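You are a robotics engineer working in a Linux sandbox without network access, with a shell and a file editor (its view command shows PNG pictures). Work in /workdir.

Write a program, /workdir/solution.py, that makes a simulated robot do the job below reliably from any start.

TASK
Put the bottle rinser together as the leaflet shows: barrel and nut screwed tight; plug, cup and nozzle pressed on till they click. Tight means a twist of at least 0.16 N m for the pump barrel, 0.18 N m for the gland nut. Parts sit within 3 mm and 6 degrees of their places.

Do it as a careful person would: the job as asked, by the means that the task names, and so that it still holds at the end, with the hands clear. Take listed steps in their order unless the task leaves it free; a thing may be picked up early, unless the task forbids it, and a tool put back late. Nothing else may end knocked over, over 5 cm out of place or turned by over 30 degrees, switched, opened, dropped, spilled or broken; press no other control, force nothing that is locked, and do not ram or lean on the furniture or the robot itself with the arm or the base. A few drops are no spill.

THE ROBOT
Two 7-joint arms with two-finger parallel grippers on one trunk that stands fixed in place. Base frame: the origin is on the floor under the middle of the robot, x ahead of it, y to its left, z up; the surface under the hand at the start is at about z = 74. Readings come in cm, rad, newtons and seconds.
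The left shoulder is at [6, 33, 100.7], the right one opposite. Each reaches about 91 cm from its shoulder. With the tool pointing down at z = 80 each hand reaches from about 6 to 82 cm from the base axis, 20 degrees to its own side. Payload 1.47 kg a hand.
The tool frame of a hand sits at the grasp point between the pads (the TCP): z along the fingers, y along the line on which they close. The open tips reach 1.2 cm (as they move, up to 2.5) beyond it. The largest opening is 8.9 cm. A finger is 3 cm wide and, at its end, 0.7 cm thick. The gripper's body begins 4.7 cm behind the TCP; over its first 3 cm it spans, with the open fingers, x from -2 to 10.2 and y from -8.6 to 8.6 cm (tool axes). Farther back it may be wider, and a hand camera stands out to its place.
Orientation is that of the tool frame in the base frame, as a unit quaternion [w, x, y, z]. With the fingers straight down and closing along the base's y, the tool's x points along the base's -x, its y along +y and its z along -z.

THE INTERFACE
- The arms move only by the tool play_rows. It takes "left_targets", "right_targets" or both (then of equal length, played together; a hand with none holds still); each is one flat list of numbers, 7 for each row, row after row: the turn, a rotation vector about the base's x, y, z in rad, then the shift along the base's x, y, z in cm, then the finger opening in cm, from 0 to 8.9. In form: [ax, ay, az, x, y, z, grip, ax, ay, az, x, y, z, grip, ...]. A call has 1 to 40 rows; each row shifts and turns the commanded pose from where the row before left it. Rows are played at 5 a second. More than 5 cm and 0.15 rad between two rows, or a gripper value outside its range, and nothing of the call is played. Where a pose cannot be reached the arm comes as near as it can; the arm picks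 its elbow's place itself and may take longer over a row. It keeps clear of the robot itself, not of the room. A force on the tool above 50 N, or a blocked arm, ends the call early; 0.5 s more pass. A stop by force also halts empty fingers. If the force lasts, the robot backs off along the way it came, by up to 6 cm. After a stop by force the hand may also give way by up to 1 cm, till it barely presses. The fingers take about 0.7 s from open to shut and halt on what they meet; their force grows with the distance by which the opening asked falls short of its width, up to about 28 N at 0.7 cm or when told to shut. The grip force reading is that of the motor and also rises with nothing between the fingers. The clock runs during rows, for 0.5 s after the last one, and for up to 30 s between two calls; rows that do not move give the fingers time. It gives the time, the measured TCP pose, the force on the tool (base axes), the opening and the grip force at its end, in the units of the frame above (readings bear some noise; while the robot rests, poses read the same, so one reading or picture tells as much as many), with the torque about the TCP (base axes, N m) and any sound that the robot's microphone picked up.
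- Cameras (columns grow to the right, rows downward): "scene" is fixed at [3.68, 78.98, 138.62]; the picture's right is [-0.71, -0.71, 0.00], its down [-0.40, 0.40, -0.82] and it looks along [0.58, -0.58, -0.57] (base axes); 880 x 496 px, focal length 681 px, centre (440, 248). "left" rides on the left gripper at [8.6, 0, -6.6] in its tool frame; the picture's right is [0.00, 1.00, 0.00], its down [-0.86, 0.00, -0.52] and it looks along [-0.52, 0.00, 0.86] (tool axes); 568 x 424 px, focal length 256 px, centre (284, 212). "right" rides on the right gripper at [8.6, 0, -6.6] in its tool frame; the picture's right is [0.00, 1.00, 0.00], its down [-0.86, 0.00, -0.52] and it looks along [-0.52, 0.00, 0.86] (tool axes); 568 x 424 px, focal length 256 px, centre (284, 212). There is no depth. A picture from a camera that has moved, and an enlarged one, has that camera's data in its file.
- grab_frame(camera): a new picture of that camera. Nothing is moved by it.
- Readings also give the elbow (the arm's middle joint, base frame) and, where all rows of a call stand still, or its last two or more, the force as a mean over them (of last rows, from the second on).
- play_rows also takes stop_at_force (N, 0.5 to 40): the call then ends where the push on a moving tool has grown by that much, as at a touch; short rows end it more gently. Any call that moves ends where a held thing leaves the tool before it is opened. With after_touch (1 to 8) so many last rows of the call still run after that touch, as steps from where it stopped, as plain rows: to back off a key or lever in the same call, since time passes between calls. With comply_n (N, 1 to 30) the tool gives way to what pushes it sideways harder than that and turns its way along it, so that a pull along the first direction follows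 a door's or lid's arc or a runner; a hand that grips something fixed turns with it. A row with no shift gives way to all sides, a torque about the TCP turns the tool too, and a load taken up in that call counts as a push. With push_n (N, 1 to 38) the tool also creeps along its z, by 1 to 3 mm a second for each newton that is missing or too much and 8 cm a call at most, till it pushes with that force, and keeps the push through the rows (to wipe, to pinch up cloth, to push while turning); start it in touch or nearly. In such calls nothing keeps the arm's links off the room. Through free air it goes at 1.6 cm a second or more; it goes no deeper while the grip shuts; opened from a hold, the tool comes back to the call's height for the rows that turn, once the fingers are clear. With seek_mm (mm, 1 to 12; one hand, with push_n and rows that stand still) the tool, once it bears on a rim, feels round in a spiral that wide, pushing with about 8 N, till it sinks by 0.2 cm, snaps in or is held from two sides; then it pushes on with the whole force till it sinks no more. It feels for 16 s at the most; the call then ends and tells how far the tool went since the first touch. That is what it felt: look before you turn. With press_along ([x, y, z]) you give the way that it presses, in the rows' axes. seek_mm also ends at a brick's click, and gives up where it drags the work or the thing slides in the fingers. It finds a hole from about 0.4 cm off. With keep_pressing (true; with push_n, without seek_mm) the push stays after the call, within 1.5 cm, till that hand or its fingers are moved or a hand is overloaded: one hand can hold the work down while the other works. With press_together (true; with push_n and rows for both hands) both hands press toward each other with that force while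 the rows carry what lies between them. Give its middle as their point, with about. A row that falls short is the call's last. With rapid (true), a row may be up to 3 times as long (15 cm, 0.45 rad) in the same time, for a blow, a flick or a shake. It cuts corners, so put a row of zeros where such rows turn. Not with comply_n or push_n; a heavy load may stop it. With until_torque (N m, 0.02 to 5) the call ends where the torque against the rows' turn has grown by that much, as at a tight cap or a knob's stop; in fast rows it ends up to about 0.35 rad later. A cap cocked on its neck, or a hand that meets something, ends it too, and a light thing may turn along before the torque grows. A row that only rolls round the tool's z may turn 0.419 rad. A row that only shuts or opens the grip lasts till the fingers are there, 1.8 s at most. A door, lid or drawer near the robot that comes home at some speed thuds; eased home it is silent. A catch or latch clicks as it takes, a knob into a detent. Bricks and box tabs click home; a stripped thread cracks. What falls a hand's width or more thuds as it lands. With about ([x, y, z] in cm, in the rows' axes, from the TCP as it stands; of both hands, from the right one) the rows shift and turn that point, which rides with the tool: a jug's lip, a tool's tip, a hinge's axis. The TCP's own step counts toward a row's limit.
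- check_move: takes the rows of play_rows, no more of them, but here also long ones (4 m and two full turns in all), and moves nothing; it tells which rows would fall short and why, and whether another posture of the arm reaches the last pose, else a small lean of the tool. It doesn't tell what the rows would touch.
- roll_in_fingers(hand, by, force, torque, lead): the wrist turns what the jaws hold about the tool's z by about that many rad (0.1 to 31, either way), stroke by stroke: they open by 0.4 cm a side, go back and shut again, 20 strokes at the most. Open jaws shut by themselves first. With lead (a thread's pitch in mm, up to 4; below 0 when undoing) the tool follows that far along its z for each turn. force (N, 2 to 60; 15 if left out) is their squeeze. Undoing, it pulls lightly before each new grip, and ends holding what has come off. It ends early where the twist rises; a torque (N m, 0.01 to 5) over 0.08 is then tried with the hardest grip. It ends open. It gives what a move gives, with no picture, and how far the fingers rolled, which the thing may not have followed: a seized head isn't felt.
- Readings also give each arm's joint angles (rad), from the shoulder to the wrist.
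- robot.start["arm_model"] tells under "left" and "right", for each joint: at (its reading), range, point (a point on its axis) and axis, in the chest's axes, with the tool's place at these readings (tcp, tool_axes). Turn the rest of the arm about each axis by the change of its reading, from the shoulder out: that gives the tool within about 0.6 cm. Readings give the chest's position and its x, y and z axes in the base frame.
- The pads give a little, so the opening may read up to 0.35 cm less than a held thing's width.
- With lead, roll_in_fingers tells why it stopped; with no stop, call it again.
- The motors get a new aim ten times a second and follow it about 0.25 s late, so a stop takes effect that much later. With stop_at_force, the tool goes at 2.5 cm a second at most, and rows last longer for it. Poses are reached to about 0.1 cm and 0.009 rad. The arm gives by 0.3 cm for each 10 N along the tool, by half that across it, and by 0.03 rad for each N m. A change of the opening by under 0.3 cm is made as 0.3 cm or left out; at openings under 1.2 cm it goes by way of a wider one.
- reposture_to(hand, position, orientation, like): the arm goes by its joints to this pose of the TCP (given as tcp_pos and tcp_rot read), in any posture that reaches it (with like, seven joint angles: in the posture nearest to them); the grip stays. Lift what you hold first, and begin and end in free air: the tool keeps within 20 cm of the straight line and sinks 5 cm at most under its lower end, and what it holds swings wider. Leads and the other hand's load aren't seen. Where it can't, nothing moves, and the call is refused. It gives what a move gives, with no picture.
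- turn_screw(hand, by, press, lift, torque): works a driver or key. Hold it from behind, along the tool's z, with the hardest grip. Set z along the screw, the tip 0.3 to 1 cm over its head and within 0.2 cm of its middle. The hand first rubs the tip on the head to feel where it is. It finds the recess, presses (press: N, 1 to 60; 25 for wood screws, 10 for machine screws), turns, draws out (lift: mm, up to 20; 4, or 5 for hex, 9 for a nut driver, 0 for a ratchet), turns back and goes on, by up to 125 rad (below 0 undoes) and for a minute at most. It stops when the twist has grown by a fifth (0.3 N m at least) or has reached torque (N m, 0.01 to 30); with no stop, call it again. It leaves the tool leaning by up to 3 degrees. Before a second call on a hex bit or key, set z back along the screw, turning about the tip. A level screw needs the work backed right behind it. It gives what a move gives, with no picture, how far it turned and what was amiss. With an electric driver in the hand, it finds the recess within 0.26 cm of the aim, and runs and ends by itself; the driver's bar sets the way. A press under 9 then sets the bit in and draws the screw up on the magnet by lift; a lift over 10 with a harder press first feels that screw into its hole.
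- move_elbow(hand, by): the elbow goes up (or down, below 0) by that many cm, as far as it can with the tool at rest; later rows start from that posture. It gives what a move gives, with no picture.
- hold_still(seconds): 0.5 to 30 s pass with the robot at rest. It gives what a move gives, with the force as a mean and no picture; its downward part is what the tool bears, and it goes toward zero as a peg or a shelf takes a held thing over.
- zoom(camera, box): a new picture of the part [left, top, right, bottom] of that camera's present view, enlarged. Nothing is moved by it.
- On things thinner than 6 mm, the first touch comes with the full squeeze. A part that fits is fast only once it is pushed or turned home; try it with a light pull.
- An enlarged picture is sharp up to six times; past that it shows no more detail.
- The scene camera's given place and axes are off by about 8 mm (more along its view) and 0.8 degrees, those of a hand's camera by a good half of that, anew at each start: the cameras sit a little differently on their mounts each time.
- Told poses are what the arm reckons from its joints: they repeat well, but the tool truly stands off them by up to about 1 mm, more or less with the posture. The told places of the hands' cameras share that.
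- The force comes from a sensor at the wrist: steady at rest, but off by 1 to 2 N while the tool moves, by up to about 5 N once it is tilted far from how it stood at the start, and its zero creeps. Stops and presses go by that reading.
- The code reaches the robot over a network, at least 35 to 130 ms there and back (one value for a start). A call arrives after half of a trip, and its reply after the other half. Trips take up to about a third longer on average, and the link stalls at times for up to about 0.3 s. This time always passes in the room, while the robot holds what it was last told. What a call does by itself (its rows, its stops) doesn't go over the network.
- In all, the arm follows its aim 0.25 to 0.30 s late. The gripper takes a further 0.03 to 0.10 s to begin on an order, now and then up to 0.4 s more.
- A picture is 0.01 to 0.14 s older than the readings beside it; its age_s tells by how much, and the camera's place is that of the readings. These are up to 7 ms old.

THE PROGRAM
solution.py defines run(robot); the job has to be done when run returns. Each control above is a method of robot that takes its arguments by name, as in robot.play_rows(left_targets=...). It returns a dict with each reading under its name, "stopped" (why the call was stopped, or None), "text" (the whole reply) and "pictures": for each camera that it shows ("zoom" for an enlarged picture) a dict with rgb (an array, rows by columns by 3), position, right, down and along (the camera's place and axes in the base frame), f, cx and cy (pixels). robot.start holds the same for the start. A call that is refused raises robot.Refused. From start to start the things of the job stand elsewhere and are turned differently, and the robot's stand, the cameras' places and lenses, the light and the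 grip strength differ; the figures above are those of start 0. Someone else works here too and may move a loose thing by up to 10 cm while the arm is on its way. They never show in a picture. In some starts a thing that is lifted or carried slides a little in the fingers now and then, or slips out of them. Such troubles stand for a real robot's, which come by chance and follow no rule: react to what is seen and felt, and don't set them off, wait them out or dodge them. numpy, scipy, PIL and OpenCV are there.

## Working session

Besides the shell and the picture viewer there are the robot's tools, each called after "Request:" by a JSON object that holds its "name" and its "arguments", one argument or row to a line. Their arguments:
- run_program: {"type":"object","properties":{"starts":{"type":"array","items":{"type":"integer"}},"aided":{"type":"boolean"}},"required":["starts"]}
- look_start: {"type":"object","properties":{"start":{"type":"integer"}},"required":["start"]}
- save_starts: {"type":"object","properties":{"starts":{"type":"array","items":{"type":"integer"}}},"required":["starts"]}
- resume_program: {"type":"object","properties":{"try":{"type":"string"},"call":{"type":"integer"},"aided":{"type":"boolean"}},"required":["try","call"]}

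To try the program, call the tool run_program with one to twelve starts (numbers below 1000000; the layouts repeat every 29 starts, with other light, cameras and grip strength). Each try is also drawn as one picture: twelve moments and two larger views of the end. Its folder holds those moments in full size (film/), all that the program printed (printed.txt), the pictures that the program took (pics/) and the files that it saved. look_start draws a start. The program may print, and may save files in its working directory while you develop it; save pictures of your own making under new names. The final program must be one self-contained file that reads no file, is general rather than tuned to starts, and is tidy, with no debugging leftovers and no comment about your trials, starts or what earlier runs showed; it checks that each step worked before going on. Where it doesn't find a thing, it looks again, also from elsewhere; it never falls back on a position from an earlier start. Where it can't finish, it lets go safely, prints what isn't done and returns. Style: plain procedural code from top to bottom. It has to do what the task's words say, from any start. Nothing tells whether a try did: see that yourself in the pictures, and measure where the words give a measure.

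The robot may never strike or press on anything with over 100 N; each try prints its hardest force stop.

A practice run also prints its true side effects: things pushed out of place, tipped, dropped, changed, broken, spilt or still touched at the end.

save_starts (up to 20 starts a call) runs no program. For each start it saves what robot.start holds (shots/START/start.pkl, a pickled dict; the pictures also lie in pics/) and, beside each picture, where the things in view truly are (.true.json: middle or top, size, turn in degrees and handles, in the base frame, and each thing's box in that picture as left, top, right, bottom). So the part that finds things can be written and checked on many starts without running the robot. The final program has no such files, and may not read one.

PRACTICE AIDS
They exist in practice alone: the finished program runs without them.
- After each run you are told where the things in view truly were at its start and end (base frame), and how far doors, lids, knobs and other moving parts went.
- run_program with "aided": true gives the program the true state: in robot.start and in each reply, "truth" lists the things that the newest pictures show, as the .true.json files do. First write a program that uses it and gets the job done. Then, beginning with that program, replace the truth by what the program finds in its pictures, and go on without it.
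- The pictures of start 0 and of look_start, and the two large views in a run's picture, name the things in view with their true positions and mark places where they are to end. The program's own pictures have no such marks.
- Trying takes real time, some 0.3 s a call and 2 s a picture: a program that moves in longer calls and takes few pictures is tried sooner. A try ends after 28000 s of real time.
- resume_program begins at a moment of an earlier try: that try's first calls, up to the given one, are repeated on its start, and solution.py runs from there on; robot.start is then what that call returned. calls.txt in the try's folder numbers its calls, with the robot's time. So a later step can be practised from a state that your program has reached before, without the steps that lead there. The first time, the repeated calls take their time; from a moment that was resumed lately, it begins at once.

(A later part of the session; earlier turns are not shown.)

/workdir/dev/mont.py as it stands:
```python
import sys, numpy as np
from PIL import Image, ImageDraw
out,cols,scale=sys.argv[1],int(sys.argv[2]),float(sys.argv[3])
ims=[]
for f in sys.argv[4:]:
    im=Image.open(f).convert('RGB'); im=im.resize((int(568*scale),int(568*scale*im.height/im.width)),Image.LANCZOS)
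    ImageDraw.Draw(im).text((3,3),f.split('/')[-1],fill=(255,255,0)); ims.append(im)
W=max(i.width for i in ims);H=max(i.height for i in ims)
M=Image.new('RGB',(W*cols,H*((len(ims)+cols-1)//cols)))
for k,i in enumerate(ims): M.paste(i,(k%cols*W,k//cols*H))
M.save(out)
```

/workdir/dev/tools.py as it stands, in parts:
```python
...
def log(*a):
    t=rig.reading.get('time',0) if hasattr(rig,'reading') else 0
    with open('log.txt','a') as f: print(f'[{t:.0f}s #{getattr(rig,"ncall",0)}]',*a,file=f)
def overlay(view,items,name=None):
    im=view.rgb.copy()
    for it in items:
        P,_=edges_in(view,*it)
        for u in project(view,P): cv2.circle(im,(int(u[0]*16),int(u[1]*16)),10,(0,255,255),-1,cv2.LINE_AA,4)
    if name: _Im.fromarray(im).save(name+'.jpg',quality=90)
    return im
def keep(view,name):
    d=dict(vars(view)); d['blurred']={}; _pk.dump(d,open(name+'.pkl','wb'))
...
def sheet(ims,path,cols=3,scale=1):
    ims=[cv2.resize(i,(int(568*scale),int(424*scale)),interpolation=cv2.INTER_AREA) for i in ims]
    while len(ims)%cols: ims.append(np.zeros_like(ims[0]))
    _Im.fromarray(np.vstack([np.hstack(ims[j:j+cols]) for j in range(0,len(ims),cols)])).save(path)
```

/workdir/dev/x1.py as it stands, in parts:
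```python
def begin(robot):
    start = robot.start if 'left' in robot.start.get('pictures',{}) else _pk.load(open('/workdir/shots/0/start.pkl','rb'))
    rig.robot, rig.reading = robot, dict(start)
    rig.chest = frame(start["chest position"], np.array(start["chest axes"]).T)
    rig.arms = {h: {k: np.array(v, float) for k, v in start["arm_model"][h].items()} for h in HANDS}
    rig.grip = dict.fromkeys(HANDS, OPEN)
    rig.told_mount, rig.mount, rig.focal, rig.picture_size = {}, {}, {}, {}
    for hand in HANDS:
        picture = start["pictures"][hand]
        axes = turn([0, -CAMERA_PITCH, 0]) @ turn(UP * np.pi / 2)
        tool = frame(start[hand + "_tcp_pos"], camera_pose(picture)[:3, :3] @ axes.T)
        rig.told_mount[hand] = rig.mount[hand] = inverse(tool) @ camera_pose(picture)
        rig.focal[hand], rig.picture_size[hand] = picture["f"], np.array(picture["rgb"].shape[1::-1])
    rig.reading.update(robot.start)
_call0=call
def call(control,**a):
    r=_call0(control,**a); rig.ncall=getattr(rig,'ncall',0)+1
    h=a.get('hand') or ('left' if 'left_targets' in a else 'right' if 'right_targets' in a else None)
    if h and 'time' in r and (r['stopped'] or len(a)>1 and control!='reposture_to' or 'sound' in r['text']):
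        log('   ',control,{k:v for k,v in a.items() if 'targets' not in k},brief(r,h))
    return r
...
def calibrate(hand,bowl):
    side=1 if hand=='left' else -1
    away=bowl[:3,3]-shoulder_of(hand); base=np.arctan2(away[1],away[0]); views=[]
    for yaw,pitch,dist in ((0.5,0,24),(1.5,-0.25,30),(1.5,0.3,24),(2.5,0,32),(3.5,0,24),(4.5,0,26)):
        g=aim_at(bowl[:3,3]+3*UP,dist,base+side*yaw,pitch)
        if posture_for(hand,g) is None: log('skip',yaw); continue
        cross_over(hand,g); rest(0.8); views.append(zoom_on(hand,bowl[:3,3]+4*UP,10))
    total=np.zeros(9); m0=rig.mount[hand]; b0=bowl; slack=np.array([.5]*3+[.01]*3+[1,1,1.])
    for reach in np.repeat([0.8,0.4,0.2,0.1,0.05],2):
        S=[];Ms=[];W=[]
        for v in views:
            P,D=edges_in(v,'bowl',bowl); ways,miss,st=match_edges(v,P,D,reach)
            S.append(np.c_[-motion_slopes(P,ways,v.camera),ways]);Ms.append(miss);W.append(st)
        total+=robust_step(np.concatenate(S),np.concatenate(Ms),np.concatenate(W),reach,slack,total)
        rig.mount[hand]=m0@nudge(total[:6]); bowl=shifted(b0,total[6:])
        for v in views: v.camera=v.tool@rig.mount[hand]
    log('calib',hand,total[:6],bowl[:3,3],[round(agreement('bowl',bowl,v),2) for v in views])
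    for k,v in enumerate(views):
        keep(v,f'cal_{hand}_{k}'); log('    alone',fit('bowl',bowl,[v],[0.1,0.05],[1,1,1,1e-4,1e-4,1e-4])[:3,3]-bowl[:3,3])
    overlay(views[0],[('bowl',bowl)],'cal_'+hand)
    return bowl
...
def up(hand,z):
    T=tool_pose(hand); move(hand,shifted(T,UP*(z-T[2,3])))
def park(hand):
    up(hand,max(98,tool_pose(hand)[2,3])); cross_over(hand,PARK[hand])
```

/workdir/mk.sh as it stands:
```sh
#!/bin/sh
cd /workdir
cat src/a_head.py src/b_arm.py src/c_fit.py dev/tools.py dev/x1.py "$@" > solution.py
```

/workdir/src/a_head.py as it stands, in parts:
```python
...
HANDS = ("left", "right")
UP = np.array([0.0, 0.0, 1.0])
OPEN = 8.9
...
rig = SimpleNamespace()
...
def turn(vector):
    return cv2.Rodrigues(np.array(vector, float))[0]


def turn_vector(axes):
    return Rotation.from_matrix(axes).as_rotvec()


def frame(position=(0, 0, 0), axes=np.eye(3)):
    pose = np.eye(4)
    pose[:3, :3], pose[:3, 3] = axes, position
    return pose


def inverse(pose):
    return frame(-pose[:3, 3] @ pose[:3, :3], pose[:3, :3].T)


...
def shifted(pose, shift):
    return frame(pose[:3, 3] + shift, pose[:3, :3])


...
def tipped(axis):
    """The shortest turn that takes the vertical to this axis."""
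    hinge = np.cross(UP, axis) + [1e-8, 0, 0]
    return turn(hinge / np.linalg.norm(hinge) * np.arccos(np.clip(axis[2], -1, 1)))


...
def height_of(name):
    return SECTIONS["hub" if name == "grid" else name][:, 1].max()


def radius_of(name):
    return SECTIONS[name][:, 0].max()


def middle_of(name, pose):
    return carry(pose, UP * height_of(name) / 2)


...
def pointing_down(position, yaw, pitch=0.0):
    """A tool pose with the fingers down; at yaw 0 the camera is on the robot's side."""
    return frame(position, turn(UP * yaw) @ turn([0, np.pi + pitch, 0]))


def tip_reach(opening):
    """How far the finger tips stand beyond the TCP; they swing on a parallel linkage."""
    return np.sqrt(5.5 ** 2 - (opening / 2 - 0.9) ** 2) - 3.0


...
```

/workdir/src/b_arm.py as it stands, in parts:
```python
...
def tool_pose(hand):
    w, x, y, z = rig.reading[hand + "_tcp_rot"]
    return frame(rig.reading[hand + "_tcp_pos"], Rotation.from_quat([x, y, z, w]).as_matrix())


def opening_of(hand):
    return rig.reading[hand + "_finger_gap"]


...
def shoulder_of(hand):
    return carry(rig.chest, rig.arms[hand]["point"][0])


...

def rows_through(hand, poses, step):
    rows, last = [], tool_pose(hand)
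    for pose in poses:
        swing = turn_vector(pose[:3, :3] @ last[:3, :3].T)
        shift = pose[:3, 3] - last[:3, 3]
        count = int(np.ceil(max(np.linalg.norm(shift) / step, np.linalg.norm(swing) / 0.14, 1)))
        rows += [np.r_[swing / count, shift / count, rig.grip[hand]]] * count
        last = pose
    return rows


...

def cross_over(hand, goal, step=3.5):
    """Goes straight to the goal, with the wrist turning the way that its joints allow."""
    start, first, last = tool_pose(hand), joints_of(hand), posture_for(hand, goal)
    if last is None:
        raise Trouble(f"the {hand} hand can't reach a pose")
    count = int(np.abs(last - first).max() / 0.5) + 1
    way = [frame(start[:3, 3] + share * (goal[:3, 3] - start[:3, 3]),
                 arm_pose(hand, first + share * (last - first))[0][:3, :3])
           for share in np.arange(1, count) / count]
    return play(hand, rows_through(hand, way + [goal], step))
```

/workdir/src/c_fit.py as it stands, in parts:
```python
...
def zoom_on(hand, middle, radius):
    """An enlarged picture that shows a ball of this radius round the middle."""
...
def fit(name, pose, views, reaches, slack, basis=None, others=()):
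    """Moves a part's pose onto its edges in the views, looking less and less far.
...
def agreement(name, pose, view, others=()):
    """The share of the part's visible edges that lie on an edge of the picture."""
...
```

```bash
cd /workdir && cat $(ls -d runs/* | tail -1)/log.txt | cut -d' ' -f4- | sed 's/  */ /g' | cut -c1-170
```

```text
[0. 0.03 0. ] [0. 0. 0.] err [ 0.1 0.02 -0.02] [0. 0. 0.] [ 0.614 -0.01 0.15 2.321 0.01 0.827 -1.787]
[0. 0.03 0. ] [0. 0. 0.] err [0.02 0.06 0.01] [0. 0. 0.] [ 0.614 -0.014 0.15 2.325 0.01 0.827 -1.787]
[0. 0.03 0. ] [0. 0. 0.] err [0.02 0.04 0. ] [0. 0. 0.] [ 0.614 -0.014 0.15 2.325 0.01 0.827 -1.787]
[0. 0.03 0. ] [0. 0. 0.] err [0.02 0.01 0. ] [0. 0. 0.] [ 0.614 -0.014 0.15 2.325 0.01 0.827 -1.787]
[0. 0.03 0. ] [0. 0. 0.] err [ 0.02 -0.02 0. ] [0. 0. 0.] [ 0.614 -0.014 0.15 2.325 0.01 0.827 -1.787]
[0. 0.03 0. ] [0. 0. 0.] err [ 0.09 0.02 -0.03] [0. 0. 0.] [ 0.613 -0.014 0.148 2.325 0.01 0.827 -1.789]
[0. 0.03 0. ] [0. 0. 0.] err [ 0.02 0.08 -0.01] [0. 0. 0.] [ 0.613 -0.017 0.148 2.328 0.01 0.827 -1.791]
[0. 0.03 0. ] [0. 0. 0.] err [ 0.02 0.05 -0.01] [0. 0. 0.] [ 0.613 -0.017 0.148 2.328 0.01 0.827 -1.791]
[ 0. -0.03 0. ] [0. 0. 0.] err [ 0.02 0.08 -0.01] [0. 0. 0.] [ 0.613 -0.017 0.148 2.328 0.01 0.827 -1.791]
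[ 0. -0.03 0. ] [0. 0. 0.] err [ 0.02 0.11 -0.01] [0. 0. 0.] [ 0.613 -0.017 0.148 2.328 0.01 0.827 -1.791]
[ 0. -0.03 0. ] [0. 0. 0.] err [-0.01 -0.01 -0.01] [0. 0. 0.] [ 0.614 -0.014 0.15 2.325 0.01 0.827 -1.787]
[ 0. -0.03 0. ] [0. 0. 0.] err [ 0. 0.02 -0.01] [0. 0. 0.] [ 0.614 -0.014 0.15 2.325 0.01 0.827 -1.787]
[ 0. -0.03 0. ] [0. 0. 0.] err [ 0. 0.05 -0.01] [0. 0. 0.] [ 0.614 -0.014 0.15 2.325 0.01 0.827 -1.787]
[ 0. -0.03 0. ] [0. 0. 0.] err [ 0. 0.09 -0.01] [0. 0. 0.] [ 0.614 -0.014 0.15 2.325 0.01 0.827 -1.787]
[ 0. -0.03 0. ] [0. 0. 0.] err [ 0. 0.11 -0.01] [0. 0. 0.] [ 0.614 -0.014 0.15 2.325 0.01 0.827 -1.787]
[ 0. -0.03 0. ] [0. 0. 0.] err [ 0.03 -0.03 -0.03] [0. 0. 0.] [ 0.614 -0.01 0.15 2.321 0.01 0.827 -1.784]
[0.03 0. 0. ] [0. 0. 0.] err [ 0.06 0.07 -0.01] [0. 0. 0.] [ 0.614 -0.012 0.15 2.321 0.01 0.827 -1.787]
[0.03 0. 0. ] [0. 0. 0.] err [ 0.02 0.06 -0.02] [0. 0. 0.] [ 0.614 -0.01 0.15 2.321 0.01 0.827 -1.785]
[0.03 0. 0. ] [0. 0. 0.] err [-0.01 0.06 -0.02] [0. 0. 0.] [ 0.614 -0.01 0.15 2.321 0.01 0.827 -1.785]
[0.03 0. 0. ] [0. 0. 0.] err [ 0.03 -0.01 -0.04] [0. 0. 0.] [ 0.614 -0.009 0.15 2.318 0.009 0.829 -1.785]
[0.03 0. 0. ] [0. 0. 0.] err [-0. -0.01 -0.04] [0. 0. 0.] [ 0.614 -0.009 0.15 2.318 0.009 0.829 -1.785]
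[0.03 0. 0. ] [0. 0. 0.] err [ 0.08 0.07 -0.02] [0. 0. 0.] [ 0.613 -0.009 0.148 2.318 0.009 0.829 -1.789]
[0.03 0. 0. ] [0. 0. 0.] err [ 0.04 0.06 -0.02] [0. 0. 0.] [ 0.613 -0.009 0.148 2.318 0.009 0.829 -1.789]
[0.03 0. 0. ] [0. 0. 0.] err [ 0.01 0.06 -0.02] [0. 0. 0.] [ 0.613 -0.009 0.148 2.318 0.009 0.829 -1.789]
[-0.03 0. 0. ] [0. 0. 0.] err [ 0.04 0.06 -0.02] [0. 0. 0.] [ 0.613 -0.009 0.148 2.318 0.009 0.829 -1.789]
[-0.03 0. 0. ] [0. 0. 0.] err [ 0.07 0.06 -0.02] [0. 0. 0.] [ 0.613 -0.009 0.148 2.318 0.009 0.829 -1.789]
[-0.03 0. 0. ] [0. 0. 0.] err [ 0.1 0.06 -0.02] [0. 0. 0.] [ 0.613 -0.009 0.148 2.318 0.009 0.829 -1.789]
[-0.03 0. 0. ] [0. 0. 0.] err [ 0.02 0. -0.01] [0. 0. 0.] [ 0.614 -0.009 0.15 2.318 0.009 0.827 -1.785]
[-0.03 0. 0. ] [0. 0. 0.] err [ 0.06 0.02 -0.01] [0. 0. 0.] [ 0.614 -0.009 0.15 2.318 0.009 0.829 -1.785]
[-0.03 0. 0. ] [0. 0. 0.] err [0.01 0.06 0. ] [0. 0. 0.] [ 0.614 -0.012 0.15 2.321 0.01 0.827 -1.787]
[-0.03 0. 0. ] [0. 0. 0.] err [ 0.04 0.05 -0.01] [0. 0. 0.] [ 0.614 -0.012 0.15 2.321 0.01 0.827 -1.787]
[-0.03 0. 0. ] [0. 0. 0.] err [ 0.07 0.05 -0.01] [0. 0. 0.] [ 0.614 -0.012 0.15 2.321 0.01 0.827 -1.787]
[0. 0. 0.] [0.115 0. 0. ] err [ 0.07 0.06 -0.01] [-0.115 0. 0. ] [ 0.614 -0.012 0.15 2.321 0.01 0.827 -1.787]
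[0. 0. 0.] [0.115 0. 0. ] err [ 0.07 0.05 -0.01] [-0.229 0. 0. ] [ 0.614 -0.012 0.15 2.321 0.01 0.827 -1.787]
[0. 0. 0.] [0.115 0. 0. ] err [ 0. 0.02 -0.03] [ 0.162 -0.083 0.143] [ 0.616 -0.009 0.152 2.318 0.002 0.834 -1.777]
[0. 0. 0.] [0.115 0. 0. ] err [ 0.02 0.02 -0.02] [-0.096 -0.008 0.143] [ 0.614 -0.01 0.152 2.32 0.003 0.833 -1.777]
[0. 0. 0.] [0.115 0. 0. ] err [ 0.02 0.02 -0.02] [-0.211 -0.008 0.143] [ 0.614 -0.01 0.152 2.32 0.003 0.833 -1.777]
[0. 0. 0.] [-0.115 0. 0. ] err [ 0.02 0.02 -0.02] [-0.096 -0.008 0.143] [ 0.614 -0.01 0.152 2.318 0.003 0.833 -1.777]
[0. 0. 0.] [-0.115 0. 0. ] err [ 0.02 0.02 -0.02] [ 0.018 -0.008 0.143] [ 0.614 -0.01 0.152 2.318 0.003 0.833 -1.777]
[0. 0. 0.] [-0.115 0. 0. ] err [ 0.02 0.02 -0.02] [ 0.133 -0.008 0.143] [ 0.614 -0.01 0.152 2.318 0.003 0.833 -1.777]
[0. 0. 0.] [-0.115 0. 0. ] err [ 0.02 0.02 -0.02] [ 0.248 -0.008 0.143] [ 0.614 -0.01 0.152 2.318 0.003 0.833 -1.777]
[0. 0. 0.] [-0.115 0. 0. ] err [ 0.02 0.02 -0.02] [ 0.362 -0.008 0.143] [ 0.614 -0.01 0.152 2.318 0.003 0.833 -1.777]
[ 0. 0. -0.4] [0. 0. 0.] err [0.03 0.02 0.02] [ 0.362 -0.008 0.143] [ 0.614 -0.002 0.152 2.321 0.002 0.822 -1.777]
[ 0. 0. -0.4] [0. 0. 0.] err [ 0.05 0. -0.01] [ 0.362 -0.008 0.143] [ 0.614 0.007 0.154 2.327 0. 0.81 -1.775]
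[ 0. 0. -0.4] [0. 0. 0.] err [ 0.02 0.01 -0.05] [ 0.362 -0.008 0.143] [ 0.614 0.014 0.154 2.33 -0.002 0.798 -1.773]
[ 0. 0. -0.4] [0. 0. 0.] err [0.04 0.02 0. ] [ 0.362 -0.008 0.143] [ 0.614 0.021 0.154 2.335 -0.003 0.785 -1.772]
[ 0. 0. -0.4] [0. 0. 0.] err [ 0.03 0. -0.02] [0.472 0.026 0.143] [ 0.614 0.03 0.154 2.339 -0.005 0.775 -1.772]
[ 0. 0. -0.4] [0. 0. 0.] err [-0.01 0.03 -0.06] [ 0.362 -0.008 0.143] [ 0.614 0.037 0.154 2.344 -0.007 0.761 -1.77 ]
[0. 0. 1.] [0. 0. 0.] err [0. 0.02 0. ] [ 0.32 -0.26 0.144] [ 0.613 0.016 0.155 2.335 -0.002 0.791 -1.773]
[ 0. 0. -1.] [0. 0. 0.] err [-0.03 0.02 -0.01] [0.472 0.026 0.143] [ 0.613 0.035 0.155 2.346 -0.007 0.763 -1.77 ]
[0. 0. 1.] [0. 0. 0.] err [0. 0. 0.03] [ 0.287 -0.151 0.144] [ 0.611 0.016 0.157 2.334 -0.002 0.791 -1.773]
[ 0. 0. -1.] [0. 0. 0.] err [ 0.02 -0.02 -0.01] [ 0.362 -0.008 0.143] [ 0.611 0.038 0.157 2.342 -0.007 0.763 -1.77 ]
[0. 0. 1.] [0. 0. 0.] err [ 0.02 -0.03 0.05] [ 0.287 -0.151 0.144] [ 0.609 0.016 0.159 2.334 -0.002 0.792 -1.772]
[ 0. 0. -1.] [0. 0. 0.] err [-0.01 -0.01 -0.04] [ 0.362 -0.008 0.143] [ 0.609 0.037 0.159 2.344 -0.007 0.763 -1.768]
[0. 0. 1.] [0. 0. 0.] err [-0.01 0. 0. ] [ 0.287 -0.151 0.144] [ 0.609 0.016 0.161 2.335 -0.002 0.789 -1.772]
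[ 0. 0. -1.] [0. 0. 0.] err [-0.04 0.02 -0.03] [0.472 0.026 0.143] [ 0.607 0.037 0.161 2.346 -0.007 0.763 -1.77 ]
[0. 0. 0.] [0. 0. 0.] err [-0.02 0.01 0.02] [ 0.362 -0.008 0.143] [ 0.607 0.035 0.161 2.346 -0.007 0.763 -1.77 ]
[0. 0. 0.] [0. 0. 0.] err [-0.02 0.01 0.01] [ 0.362 -0.008 0.143] [ 0.607 0.035 0.161 2.346 -0.007 0.763 -1.77 ]
[0. 0. 0.] [0. 0. 0.] err [-0.02 0.01 0.01] [ 0.362 -0.008 0.143] [ 0.607 0.035 0.161 2.346 -0.007 0.763 -1.77 ]
[0. 0. 0.] [0. 0. 0.] err [-0.02 0.01 0.01] [ 0.362 -0.008 0.143] [ 0.607 0.035 0.161 2.346 -0.007 0.763 -1.77 ]
```

```bash
cd /workdir && python - <<'EOF'
s=open('src/b_arm.py').read()
a=s.index('def rows_through'); b=s.index('def cross_over')
s=s[:a]+'''def difference(pose, other):
    """The turn and the shift that take the other pose to this one."""
    return np.r_[turn_vector(pose[:3, :3] @ other[:3, :3].T), pose[:3, 3] - other[:3, 3]]


def after_row(pose, row):
    return frame(pose[:3, 3] + row[3:6], turn(row[:3]) @ pose[:3, :3])


def rows_through(hand, poses, step):
    rows, last = [], rig.aim[hand]
    for pose in poses:
        change = difference(pose, last)
        count = max(np.linalg.norm(change[3:]) / step, np.linalg.norm(change[:3]) / 0.14, 1)
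        count = int(np.ceil(count))
        rows += [np.r_[change / count, rig.grip[hand]]] * count
        last = pose
    return rows


def reset_aim(hand):
    rig.aim[hand], rig.aim_weight[hand] = tool_pose(hand), 0.5


def play(hand, rows, **options):
    """Plays rows of one hand and keeps track of the pose that the arm aims at."""
    for first in range(0, len(rows), 40):
        batch = rows[first:first + 40]
        reply = call("play_rows", **{hand + "_targets": np.ravel(batch).tolist()}, **options)
        for row in batch:
            rig.aim[hand] = after_row(rig.aim[hand], row)
        off = np.linalg.norm(difference(tool_pose(hand), rig.aim[hand]) * np.repeat([15, 1], 3))
        if reply["stopped"] or "push_n" in options or off > 0.7:
            reset_aim(hand)
        if reply["stopped"]:
            break
    return reply


def move(hand, goal, step=3.5, **options):
    return play(hand, rows_through(hand, [goal], step), **options)


def rest(hand, seconds=0.5):
    """Lets the arm settle; gives the force on the tool. The readings refine the arm's aim."""
    force = np.array(call("hold_still", seconds=seconds)[hand + "_mean force"])
    rig.aim_weight[hand] = min(rig.aim_weight[hand] + 1, 4)
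    off = difference(tool_pose(hand), rig.aim[hand])
    rig.aim[hand] = after_row(rig.aim[hand], off / rig.aim_weight[hand])
    return force


def still_rows(hand, count):
    return [np.r_[np.zeros(6), rig.grip[hand]]] * count


def set_grip(hand, opening):
    rig.grip[hand] = float(np.clip(opening, 0, OPEN))
    return play(hand, still_rows(hand, 2))


def reposture(hand, goal, joints):
    x, y, z, w = Rotation.from_matrix(goal[:3, :3]).as_quat().tolist()
    call("reposture_to", hand=hand, position=goal[:3, 3].tolist(), orientation=[w, x, y, z],
         like=joints.tolist())
    reset_aim(hand)


'''+s[b:]
open('src/b_arm.py','w').write(s)
s=open('dev/x1.py').read()
s=s.replace("    rig.reading.update(robot.start)\n","    rig.reading.update(robot.start); rig.aim={}; rig.aim_weight={}\n    for h in HANDS: reset_aim(h)\n").replace("rest(0.8)","rest(hand,0.8)")
open('dev/x1.py','w').write(s)
EOF
cat > dev/x2.py <<'EOF'
TRUE={'strainer':[51.6,49.2,75],'seal':[49.5,39.2,75],'ball':[50.3,-6.5,75],'spring':[50.8,1.6,75],'plunger':[72.9,-3.1,75],'bush':[50.4,6.7,75],'grid':[66.2,48.6,75],'plug':[49.4,-12.5,75],'barrel':[66.8,9.0,75],'cup':[75.4,-15.1,75],'nut':[65.2,-18.5,74],'nozzle':[59.9,-20.1,74]}
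FLAT=[1,1,1,1e-4,1e-4,1e-4]
def save(tag):
    d={k:v for k,v in vars(rig).items() if k not in('robot','reading','ncall')}
    _pk.dump(d,open(f'/workdir/tmp/ck_{tag}.pkl','wb')); log('CHECKPOINT',tag,'call',rig.ncall)
def load(tag):
    vars(rig).update(_pk.load(open(f'/workdir/tmp/ck_{tag}.pkl','rb')))
SHOTS=[]
def shot(v,items,label=''):
    im=overlay(v,items); cv2.putText(im,label,(5,20),0,0.6,(255,255,0),2); SHOTS.append(im); sheet(list(SHOTS),'sheet.jpg',3,0.75)
def P(T): return f'{T[:3,3]} tilt {np.degrees(T[:2,2])}'
def radial(hand,p):
    a=np.array(p)-shoulder_of(hand); return np.arctan2(a[1],a[0])
def pick(hand,name,hold,width,yaw,pitch=0.0,squeeze=None,pose=None):
    """hold: height of the finger tips above the part's foot"""
    pose=frame(TRUE[name]) if pose is None else pose
    def grasp(pose):
        g=pointing_down(pose[:3,3]+hold*UP,yaw,pitch); return g@frame([0,0,-tip_reach(width)])
    g=grasp(pose); up(hand,max(97,tool_pose(hand)[2,3]))
    rig.grip[hand]=min(width+3,OPEN); hov=shifted(g,UP*(height_of(name)-hold+3))
    cross_over(hand,shifted(hov,UP*max(0,94-hov[2,3]))); move(hand,hov); rest(hand)
    v=zoom_on(hand,middle_of(name,pose),max(radius_of(name),height_of(name)/2)*1.3+0.5)
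    if name!='spring': pose=fit(name,pose,[v],[.3,.15,.07,.04],[1,1,.05,1e-4,1e-4,1e-4])
    log('see',name,P(pose),agreement(name,pose,v)); g=grasp(pose)
    set_grip(hand,min(width+1.2,OPEN)); move(hand,g,1.5,stop_at_force=8); rest(hand)
    held=inverse(tool_pose(hand))@pose
    set_grip(hand,0 if squeeze is None else width-squeeze); log('gap',opening_of(hand),rig.reading[hand+'_finger_force'],'held',held[:3,3]); held[1,3]=0
    move(hand,shifted(g,3*UP),1); rest(hand)
    return inhand(hand,name,held)
def inhand(hand,name,held,show=False):
    v=zoom_on(hand,middle_of(name,tool_pose(hand)@held),max(radius_of(name),height_of(name)/2)*1.3+0.5); keep(v,'in_'+name)
    if name=='spring': shot(v,[],name); return held
    p=fit(name,v.tool@held,[v],[.2,.1,.05,.03],[.3,.1,.1,.01,.05,1e-4],basis=v.tool); h2=inverse(v.tool)@p
    log('inhand',name,h2[:3,3],np.degrees(h2[:2,2]),'was',held[:3,3],round(agreement(name,p,v),2))
    if show: shot(v,[(name,p)],'in '+name)
    return h2
def tool_for(held,target,yaw):
    """tool pose that puts the held part's axis upright at target, camera yaw about as given"""
    T=pointing_down([0,0,0],yaw); ax=(T@held)[:3,2]; T=frame(axes=tipped(ax).T)@T
    return shifted(T,np.array(target)-(T@held)[:3,3])
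def see_bowl(hand,others=(),show=None):
    v=zoom_on(hand,rig.bowl[:3,3]+4*UP,10); b=fit('bowl',rig.bowl,[v],[.4,.2,.1,.05],FLAT,others=others)
    log('bowl',b[:3,3],'moved',b[:3,3]-rig.bowl[:3,3],round(agreement('bowl',b,v,others),2))
    if show: shot(v,[('bowl',b,others)],show)
    rig.bowl=b; return b
def hover(hand,name,held,off,z,yaw,high=92):
    g=tool_for(held,rig.bowl[:3,3]+off+z*UP,yaw)
    up(hand,max(high,g[2,3]+3)); cross_over(hand,shifted(g,UP*(max(high,g[2,3]+3)-g[2,3]))); move(hand,g,2); rest(hand)
    held=inhand(hand,name,held,True); see_bowl(hand,[(name,tool_pose(hand)@held)])
    return held
def lower(hand,name,held,off,z,yaw,force=3,step=0.25):
    g=tool_for(held,rig.bowl[:3,3]+off+z*UP,yaw)
    move(hand,shifted(g,UP*(rig.aim[hand][2,3]-g[2,3]))); f0=rest(hand)
    r=move(hand,g,step,stop_at_force=force); f=rest(hand)
    log('lowered',name,'to',(tool_pose(hand)@held)[:3,3]-rig.bowl[:3,3]-off,'F',f-f0,r['stopped'])
def check(hand,name,off,z,others=()):
    p=frame(rig.bowl[:3,3]+off+z*UP); v=zoom_on(hand,middle_of(name,p),max(radius_of(name),height_of(name)/2)*1.3+1); keep(v,'ck_'+name)
    q=fit(name,p,[v],[.3,.15,.07,.04],[.3,.3,.5,.05,.05,1e-4],others=others)
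    log('check',name,q[:3,3]-rig.bowl[:3,3]-off,np.degrees(q[:2,2]),round(agreement(name,q,v,others),2)); shot(v,[(name,q,others)],'done '+name); return q
def rel(hand,opening,rise=6):
    set_grip(hand,opening); move(hand,shifted(rig.aim[hand],rise*UP),1.5); rest(hand)
Z=np.zeros(3)
EOF
cat > dev/e7.py <<'EOF'
def run(robot):
    begin(robot); rig.mount,rig.bowl,_=_pk.load(open('/workdir/tmp/cal0.pkl','rb'))
    h='left'
    held=pick(h,'strainer',0.8,5.39,1.0)
    held=hover(h,'strainer',held,Z,4.0,0.5); lower(h,'strainer',held,Z,0.6,0.5); rel(h,6.4); see_bowl(h); st=check(h,'strainer',Z,0.8)
    a=np.radians(-24); off=turn([0,0,a])@[4.87,-2.28,0]
    d=check(h,'drain',off,0.8,[('strainer',st)]); rig.off=(d[:3,3]-rig.bowl[:3,3])*[1,1,0]; log('drain',rig.off,np.linalg.norm(rig.off))
    park(h); save('a')
    h='right'; az=np.arctan2(rig.off[1],rig.off[0])
    held=pick(h,'plug',1.0,1.8,-0.6)
    held=hover(h,'plug',held,rig.off,2.6,az)
    d=check(h,'drain',rig.off,0.8,[('plug',tool_pose(h)@held)]); off=(d[:3,3]-rig.bowl[:3,3])*[1,1,0]
    lower(h,'plug',held,off,0.7,az)
    r=play(h,still_rows(h,10),push_n=15); log('pushed',(tool_pose(h)@held)[:3,3]-rig.bowl[:3,3]-off,rest(h))
    r=play(h,still_rows(h,10),push_n=25); log('pushed',(tool_pose(h)@held)[:3,3]-rig.bowl[:3,3]-off,rest(h))
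    inhand(h,'plug',held)
    rel(h,2.6); see_bowl(h); check(h,'plug',off,0.9); park(h); save('b')
    h='left'
    held=pick(h,'seal',0.2,3.6,1.0,squeeze=0.4)
    held=hover(h,'seal',held,Z,4.0,0.5); lower(h,'seal',held,Z,3.0,0.5); rel(h,4.6); see_bowl(h); check(h,'seal',Z,1.35,[('strainer',frame(rig.bowl[:3,3]+0.8*UP)),('bowl',rig.bowl)])
    save('c')
EOF
./mk.sh dev/x2.py dev/e7.py
cat > lg.sh <<'EOF'
#!/bin/sh
d=$(ls -d /workdir/runs/* | tail -1); echo $d; sed 's/  */ /g' $d/log.txt | cut -c1-${1:-420}; cp $d/sheet.jpg /workdir/tmp/sheet.jpg 2>/dev/null
EOF
chmod +x lg.sh
```

```text
(no output)
```

Request:
{"name": "resume_program", "arguments": {
  "try": "007_start0",
  "call": 147
}}

```text
start 0: the program ran to its end; ended at 297 s after 92 calls; force stops 0; side effects: none; picture: runs/010_start0/film.png
truly, at the start (base frame, cm): rinser bowl middle [59.6, 23.6, 77.0], turned -3.0 degrees; strainer ring middle [51.6, 49.2, 76.2], turned -166.0 degrees; seal ring middle [49.5, 39.2, 75.2], turned 151.0 degrees; valve ball middle [50.3, -6.5, 75.7], turned 16.0 degrees; spring middle [50.8, 1.6, 77.2], turned 90.0 degrees; plunger middle [72.9, -3.1, 79.7], turned 92.0 degrees; guide bush middle [50.4, 6.7, 76.1], turned 131.0 degrees; drip grid middle [66.2, 48.6, 76.2], turned 96.0 degrees; drain plug middle [49.4, -12.5, 76.2], turned 104.0 degrees; pump barrel middle [66.8, 9.0, 78.7], turned -173.0 degrees; gland nut middle [65.2, -18.5, 74.8], turned -101.0 degrees; bottle cup middle [75.4, -15.1, 76.8], turned -84.0 degrees; spray nozzle middle [59.9, -20.1, 75.3], turned -49.0 degrees; pump board middle [62.9, -3.6, 75.2], turned -88.0 degrees; muslin middle [35.0, -48.3, 75.9], its own corners [[25.5, -52.3, 74.1], [29.8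, -45.0, 74.1], [40.3, -45.8, 74.1], [34.4, -55.4, 74.2]], 23% lying open
truly, at the end (base frame, cm): rinser bowl middle [36.9, 3.0, 77.0], turned -26.0 degrees; strainer ring middle [36.9, 3.1, 76.0], turned 164.0 degrees; seal ring middle [49.6, 39.2, 75.2], turned 152.0 degrees; valve ball middle [50.3, -6.5, 75.7], turned 16.0 degrees; spring middle [50.8, 1.6, 77.2], turned 90.0 degrees; plunger middle [72.9, -3.1, 79.7], turned 92.0 degrees; guide bush middle [50.4, 6.7, 76.1], turned 131.0 degrees; drip grid middle [66.2, 48.6, 76.2], turned 96.0 degrees; drain plug middle [40.5, -0.9, 76.0], turned 91.0 degrees; pump barrel middle [66.8, 9.0, 78.7], turned -173.0 degrees; gland nut middle [65.2, -18.5, 74.8], turned -101.0 degrees; bottle cup middle [75.4, -15.1, 76.8], turned -84.0 degrees; spray nozzle middle [59.9, -20.1, 75.3], turned -49.0 degrees; muslin middle [35.0, -48.3, 75.9], its own corners [[25.5, -52.3, 74.1], [29.8, -45.0, 74.1], [40.3, -45.8, 74.1], [34.4, -55.4, 74.2]], 23% lying open; pump board middle [62.9, -3.6, 75.2], turned -88.0 degrees; blue glass cloth middle [52.6, -50.7, 76.0], its own corners [[52.3, -51.0, 74.1], [57.0, -39.0, 75.8], [57.8, -43.5, 77.1], [42.7, -56.3, 74.1]], 22% lying open
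```

```bash
cd /workdir && ./lg.sh
```

```text
/workdir/runs/010_start0
[190s #5] see strainer [51.648 49.22 75.049] tilt [-0. -0.] 0.8532499397426117
[194s #7] play_rows {'stop_at_force': 8} left p[51.64 49.2 77.96] F[0.3, 0.2, 0.1] M[-0.03, 0.06, 0.0] gap 6.6 0.2 
[196s #9] gap 5.24 27.7 held [-0.021 -0.001 2.931]
[199s #12] inhand strainer [0.006 0.034 2.954] [-0.177 -0.056] was [-0.021 0. 2.931] 0.81
[206s #17] inhand strainer [0.001 0.032 2.956] [-0.085 -0.04 ] was [0.006 0.034 2.954] 0.85
[206s #18] bowl [36.965 2.972 74.044] moved [-0.001 -0.003 -0.009] 0.7
[212s #21] play_rows {'stop_at_force': 3} left p[37.03 2.96 77.8 ] F[0.4, 0.3, 0.4] M[-0.05, 0.06, 0.0] gap 5.24 27.8 stopped in row 14 (left hand): the force on the tool changed by as much as was asked; the commanded pose now lies on the row's line, as far along as the tool got
[213s #22] lowered strainer to [0.053 0.023 0.8 ] F [-0.4 0.36 0.23] stopped in row 14 (left hand): the force on the tool changed by as much as was asked; the commanded pose now lies on the row's line, as far along as the tool got
[217s #26] bowl [36.962 2.966 74.038] moved [-0.003 -0.006 -0.006] 0.65
[217s #27] check strainer [ 0.111 -0.026 0.793] [-0.097 -0.004] 0.82
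[217s #28] check drain [0.078 0.045 0.793] [-0.132 -0.004] 0.9
[217s #28] drain [ 3.599 -4.019 0. ] 5.395071656942346
[222s #30] CHECKPOINT a call 30
[229s #35] see plug [ 49.552 -12.535 75.001] tilt [-0. 0.] 0.603124224571812
[232s #37] play_rows {'stop_at_force': 8} right p[ 49.5 -12.54 78.53] F[0.0, 0.2, 0.1] M[-0.03, 0.0, 0.0] gap 2.96 0.0 
[235s #39] gap 1.8 28.2 held [-0.028 0.014 3.549]
[237s #42] inhand plug [-0.07 -0.025 3.571] [ 0.149 -0.012] was [-0.028 0. 3.549] 0.57
[243s #47] inhand plug [-0.077 -0.027 3.578] [ 0.096 -0.006] was [-0.07 -0.025 3.571] 0.55
[243s #48] bowl [36.973 2.839 74.051] moved [ 0.011 -0.127 0.012] 0.7
[243s #49] check drain [-0.032 -0.015 0.789] [-0.052 -0.061] 0.73
[247s #52] play_rows {'stop_at_force': 3} right p[40.55 -1.11 79.16] F[0.2, 0.2, 0.6] M[-0.08, 0.02, 0.0] gap 1.8 27.9 stopped in row 6 (right hand): the force on the tool changed by as much as was asked; the commanded pose now lies on the row's line, as far along as the tool got
[248s #53] lowered plug to [0.041 0.009 1.521] F [ 0.25 -0.09 0.38] stopped in row 6 (right hand): the force on the tool changed by as much as was asked; the commanded pose now lies on the row's line, as far along as the tool got
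[250s #54] play_rows {'push_n': 15} right p[40.57 -1.09 78.35] F[-3.78, -3.53, 12.07] M[-0.2, 0.17, 0.02] gap 1.8 28.3 heard: snap
[251s #55] pushed [0.055 0.032 0.721] [-4.2 -3.77 15.42]
[254s #56] play_rows {'push_n': 25} right p[40.6 -1.06 78.25] F[-6.68, -7.01, 24.12] M[-0.25, 0.25, 0.02] gap 1.8 27.3 
[255s #57] pushed [0.084 0.062 0.621] [-6.5 -7.21 24.37]
[255s #58] inhand plug [-0.195 -0.037 3.562] [0.408 0.008] was [-0.077 -0.027 3.578] 0.42
[260s #62] bowl [37.009 2.998 74.076] moved [0.036 0.159 0.025] 0.75
[260s #63] check plug [0.062 0.008 0.809] [-0.097 0.477] 0.6
[265s #65] CHECKPOINT b call 65
[272s #70] see seal [49.586 39.255 75.014] tilt [-0. -0.] 0.7911328021112399
[275s #72] play_rows {'stop_at_force': 8} left p[49.56 39.17 77.6 ] F[0.5, -0.3, 0.3] M[0.04, 0.08, 0.0] gap 4.76 0.1 
[277s #74] gap 3.2 0.6 held [-0.083 0.02 2.576]
[280s #77] inhand seal [-0.062 0.001 2.577] [0.079 0.102] was [-0.083 0. 2.576] 0.1
[288s #82] inhand seal [-0.107 -0.023 2.572] [0.522 0.129] was [-0.062 0.001 2.577] 0.21
[288s #83] bowl [37.005 3.12 74.03 ] moved [-0.004 0.121 -0.046] 0.63
[292s #86] play_rows {'stop_at_force': 3} left p[36.93 3.03 79.7 ] F[0.6, -0.1, 1.0] M[0.03, 0.12, 0.0] gap 3.16 0.1 stopped in row 5 (left hand): the force on the tool changed by as much as was asked; the commanded pose now lies on the row's line, as far along as the tool got
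[293s #87] lowered seal to [ 0.017 -0.075 3.097] F [ 0.16 -0.06 0.7 ] stopped in row 5 (left hand): the force on the tool changed by as much as was asked; the commanded pose now lies on the row's line, as far along as the tool got
[297s #91] bowl [36.997 3.101 74.036] moved [-0.008 -0.019 0.007] 0.65
[297s #92] check seal [-0.119 0.123 1.344] [ 0.013 -0.1 ] 0.28
[297s #92] CHECKPOINT c call 92
```

View /workdir/tmp/sheet.jpg

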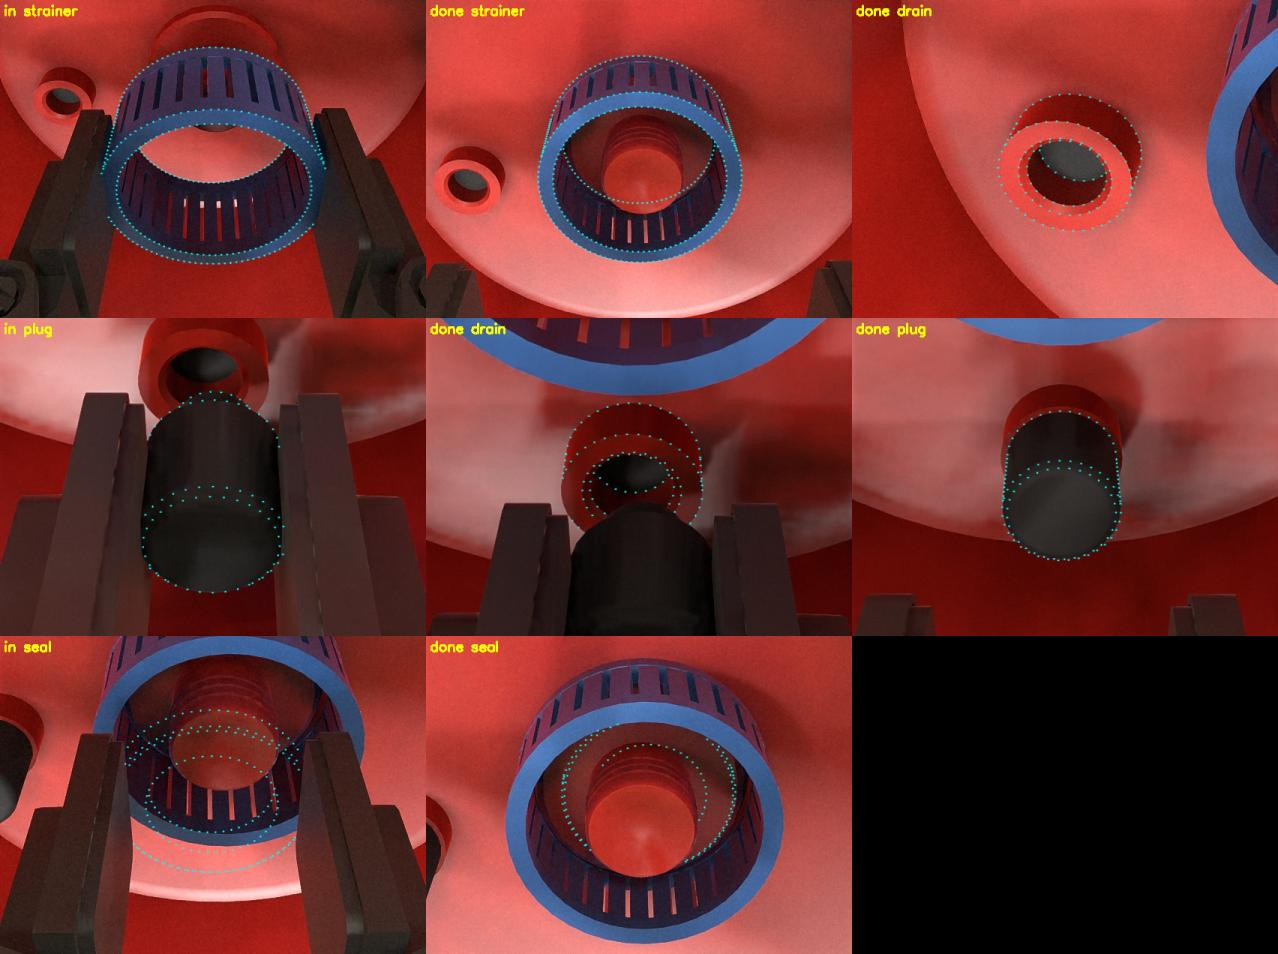

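```bash
cd /workdir && ls runs/010_start0/pics | grep -v json | tail -8; python dev/mont.py tmp/m.png 2 1 $(ls runs/010_start0/pics/*.png | tail -6 | head -2)
```

```text
243_zoom.png
244_zoom.png
252_zoom.png
260_zoom.png
265_zoom.png
266_zoom.png
275_zoom.png
276_zoom.png
```

View /workdir/tmp/m.png

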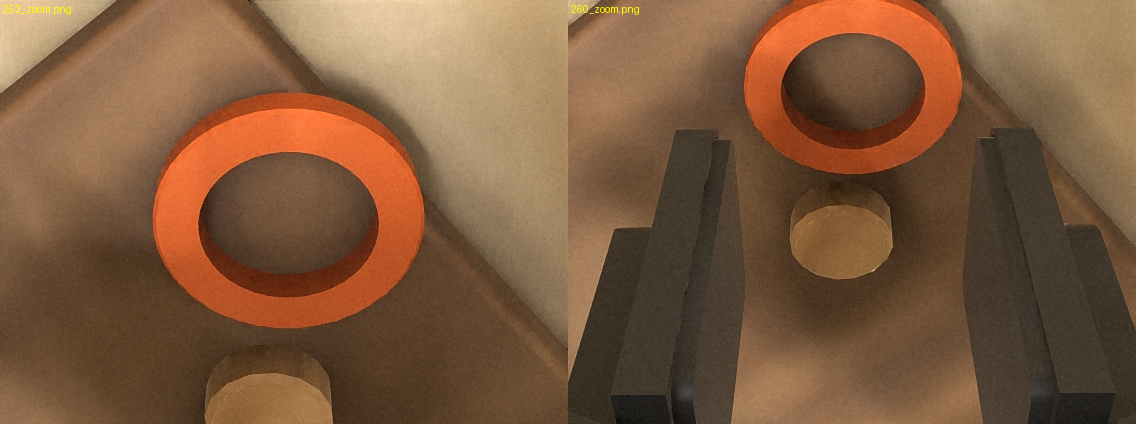

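```bash
cd /workdir && cat > dev/e8.py <<'EOF'
def run(robot):
    begin(robot); load('b')
    h='left'; name='seal'; pose=frame([49.6,39.25,75.0])
    for hold in (0.2,0.03):
        g=pointing_down(pose[:3,3]+hold*UP,1.0)@frame([0,0,-tip_reach(3.6)])
        rig.grip[h]=4.8
        cross_over(h,shifted(g,6*UP)); move(h,g,1,stop_at_force=4); rest(h)
        for o in (3.8,3.45,3.1,2.7,2.0):
            set_grip(h,o); f=rest(h); log(hold,o,opening_of(h),rig.reading[h+'_finger_force'],f,tool_pose(h)[2,3]-tip_reach(3.6))
            if o in (3.8,3.1,2.0): shot(zoom_on(h,pose[:3,3],2.2),[],f'{hold} {o}')
        set_grip(h,4.8)
EOF
./mk.sh dev/x2.py dev/e8.py
```

```text
(no output)
```

Request:
{"name": "resume_program", "arguments": {
  "try": "010_start0",
  "call": 212
}}

```text
start 0: the program ran to its end; ended at 304 s after 34 calls; force stops 0; side effects: none; picture: runs/011_start0/film.png
truly, at the start (base frame, cm): rinser bowl middle [59.6, 23.6, 77.0], turned -3.0 degrees; strainer ring middle [51.6, 49.2, 76.2], turned -166.0 degrees; seal ring middle [49.5, 39.2, 75.2], turned 151.0 degrees; valve ball middle [50.3, -6.5, 75.7], turned 16.0 degrees; spring middle [50.8, 1.6, 77.2], turned 90.0 degrees; plunger middle [72.9, -3.1, 79.7], turned 92.0 degrees; guide bush middle [50.4, 6.7, 76.1], turned 131.0 degrees; drip grid middle [66.2, 48.6, 76.2], turned 96.0 degrees; drain plug middle [49.4, -12.5, 76.2], turned 104.0 degrees; pump barrel middle [66.8, 9.0, 78.7], turned -173.0 degrees; gland nut middle [65.2, -18.5, 74.8], turned -101.0 degrees; bottle cup middle [75.4, -15.1, 76.8], turned -84.0 degrees; spray nozzle middle [59.9, -20.1, 75.3], turned -49.0 degrees; pump board middle [62.9, -3.6, 75.2], turned -88.0 degrees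; muslin middle [35.0, -48.3, 75.9], its own corners [[25.5, -52.3, 74.1], [29.8, -45.0, 74.1], [40.3, -45.8, 74.1], [34.4, -55.4, 74.2]], 23% lying open
truly, at the end (base frame, cm): rinser bowl middle [36.9, 3.0, 77.0], turned -27.0 degrees; strainer ring middle [37.0, 2.9, 76.0], turned 165.0 degrees; seal ring middle [49.6, 39.0, 75.2], turned 161.0 degrees; valve ball middle [50.3, -6.5, 75.7], turned 16.0 degrees; spring middle [50.8, 1.6, 77.2], turned 90.0 degrees; guide bush middle [50.4, 6.7, 76.1], turned 131.0 degrees; drip grid middle [66.2, 48.6, 76.2], turned 96.0 degrees; drain plug middle [40.5, -1.0, 76.0], turned 106.0 degrees; gland nut middle [65.2, -18.5, 74.8], turned -101.0 degrees; spray nozzle middle [59.9, -20.1, 75.3], turned -49.0 degrees; grid board middle [61.8, 48.1, 74.8], turned -84.0 degrees; muslin middle [35.0, -48.3, 75.9], its own corners [[25.5, -52.3, 74.1], [29.8, -45.0, 74.1], [40.3, -45.8, 74.1], [34.4, -55.4, 74.2]], 23% lying open; blue glass cloth middle [52.6, -50.7, 76.0], its own corners [[52.3, -51.0, 74.1], [57.0, -39.0, 75.8], [57.8, -43.5, 77.1], [42.7, -56.3, 74.1]], 22% lying open; pump board middle [62.9, -3.6, 75.2], turned -88.0 degrees
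```

```bash
cd /workdir && ./lg.sh 200; sed -n 210,214p runs/010_start0/calls.txt | cut -c1-100
```

```text
/workdir/runs/011_start0
[271s #2] play_rows {'stop_at_force': 4} left p[49.55 39.18 77.51] F[0.6, 0.0, 0.5] M[0.0, 0.11, 0.0] gap 4.76 0.2 
[274s #5] 0.2 3.8 3.76 0.0 [0.64 0.12 0.32] 75.10413601349978
[277s #8] 0.2 3.45 3.48 1.8 [0.57 0.07 0.56] 75.11413601349979
[279s #10] 0.2 3.1 3.04 0.6 [ 0.42 -0.12 0.86] 75.13413601349978
[281s #13] 0.2 2.7 2.64 2.3 [ 0.31 -0.14 0.39] 75.13413601349978
[284s #15] 0.2 2.0 2.16 6.4 [ 0.28 -0.08 1. ] 75.19413601349979
[290s #19] play_rows {'stop_at_force': 4} left p[49.63 39.18 77.37] F[0.5, -0.6, 0.4] M[0.09, 0.08, 0.0] gap 4.8 0.1 
[293s #22] 0.03 3.8 3.8 0.1 [ 0.82 -0.27 1.73] 74.99413601349978
[295s #25] 0.03 3.45 3.36 1.1 [ 0.04 -0.6 1.67] 75.05413601349979
[298s #27] 0.03 3.1 3.12 1.3 [-0.21 -0.34 3.31] 75.07413601349978
[300s #30] 0.03 2.7 2.76 0.9 [-0.65 0.43 2.91] 75.09413601349978
[302s #32] 0.03 2.0 2.16 4.2 [ 1.75 -0.85 2.89] 75.11413601349979
210 259.8 s zoom
211 261.4 s play_rows
212 265.2 s play_rows
213 266.8 s play_rows
214 269.1 s play_rows
```

View /workdir/tmp/sheet.jpg

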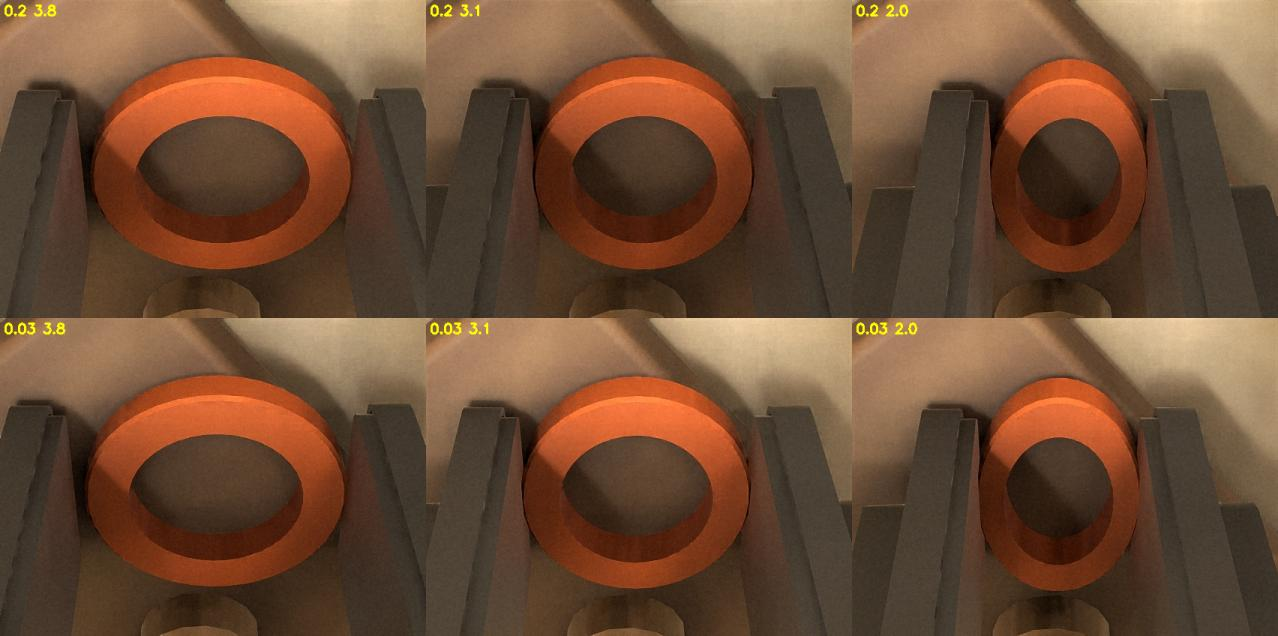

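```bash
cd /workdir && cat > dev/e8.py <<'EOF'
def run(robot):
    begin(robot); load('b')
    h='left'; name='seal'; pose=frame([49.6,39.25,75.0])
    for hold,o in ((0.05,3.35),(0.05,3.0),(0.05,2.6),(0.15,3.0),(0.15,2.6),(0.0,3.2)):
        g=pointing_down(pose[:3,3]+hold*UP,1.0)@frame([0,0,-tip_reach(3.2)])
        rig.grip[h]=4.4
        cross_over(h,shifted(g,2*UP)); move(h,g,1); rest(h)
        set_grip(h,o); f=rest(h); log(hold,o,opening_of(h),rig.reading[h+'_finger_force'],f,tool_pose(h)[2,3]-tip_reach(o))
        move(h,shifted(g,1.5*UP),0.3); rest(h,2)
        shot(zoom_on(h,pose[:3,3]+UP,2.5),[],f'{hold} {o}')
        move(h,g,0.3);set_grip(h,4.4)
EOF
./mk.sh dev/x2.py dev/e8.py
```

```text
(no output)
```

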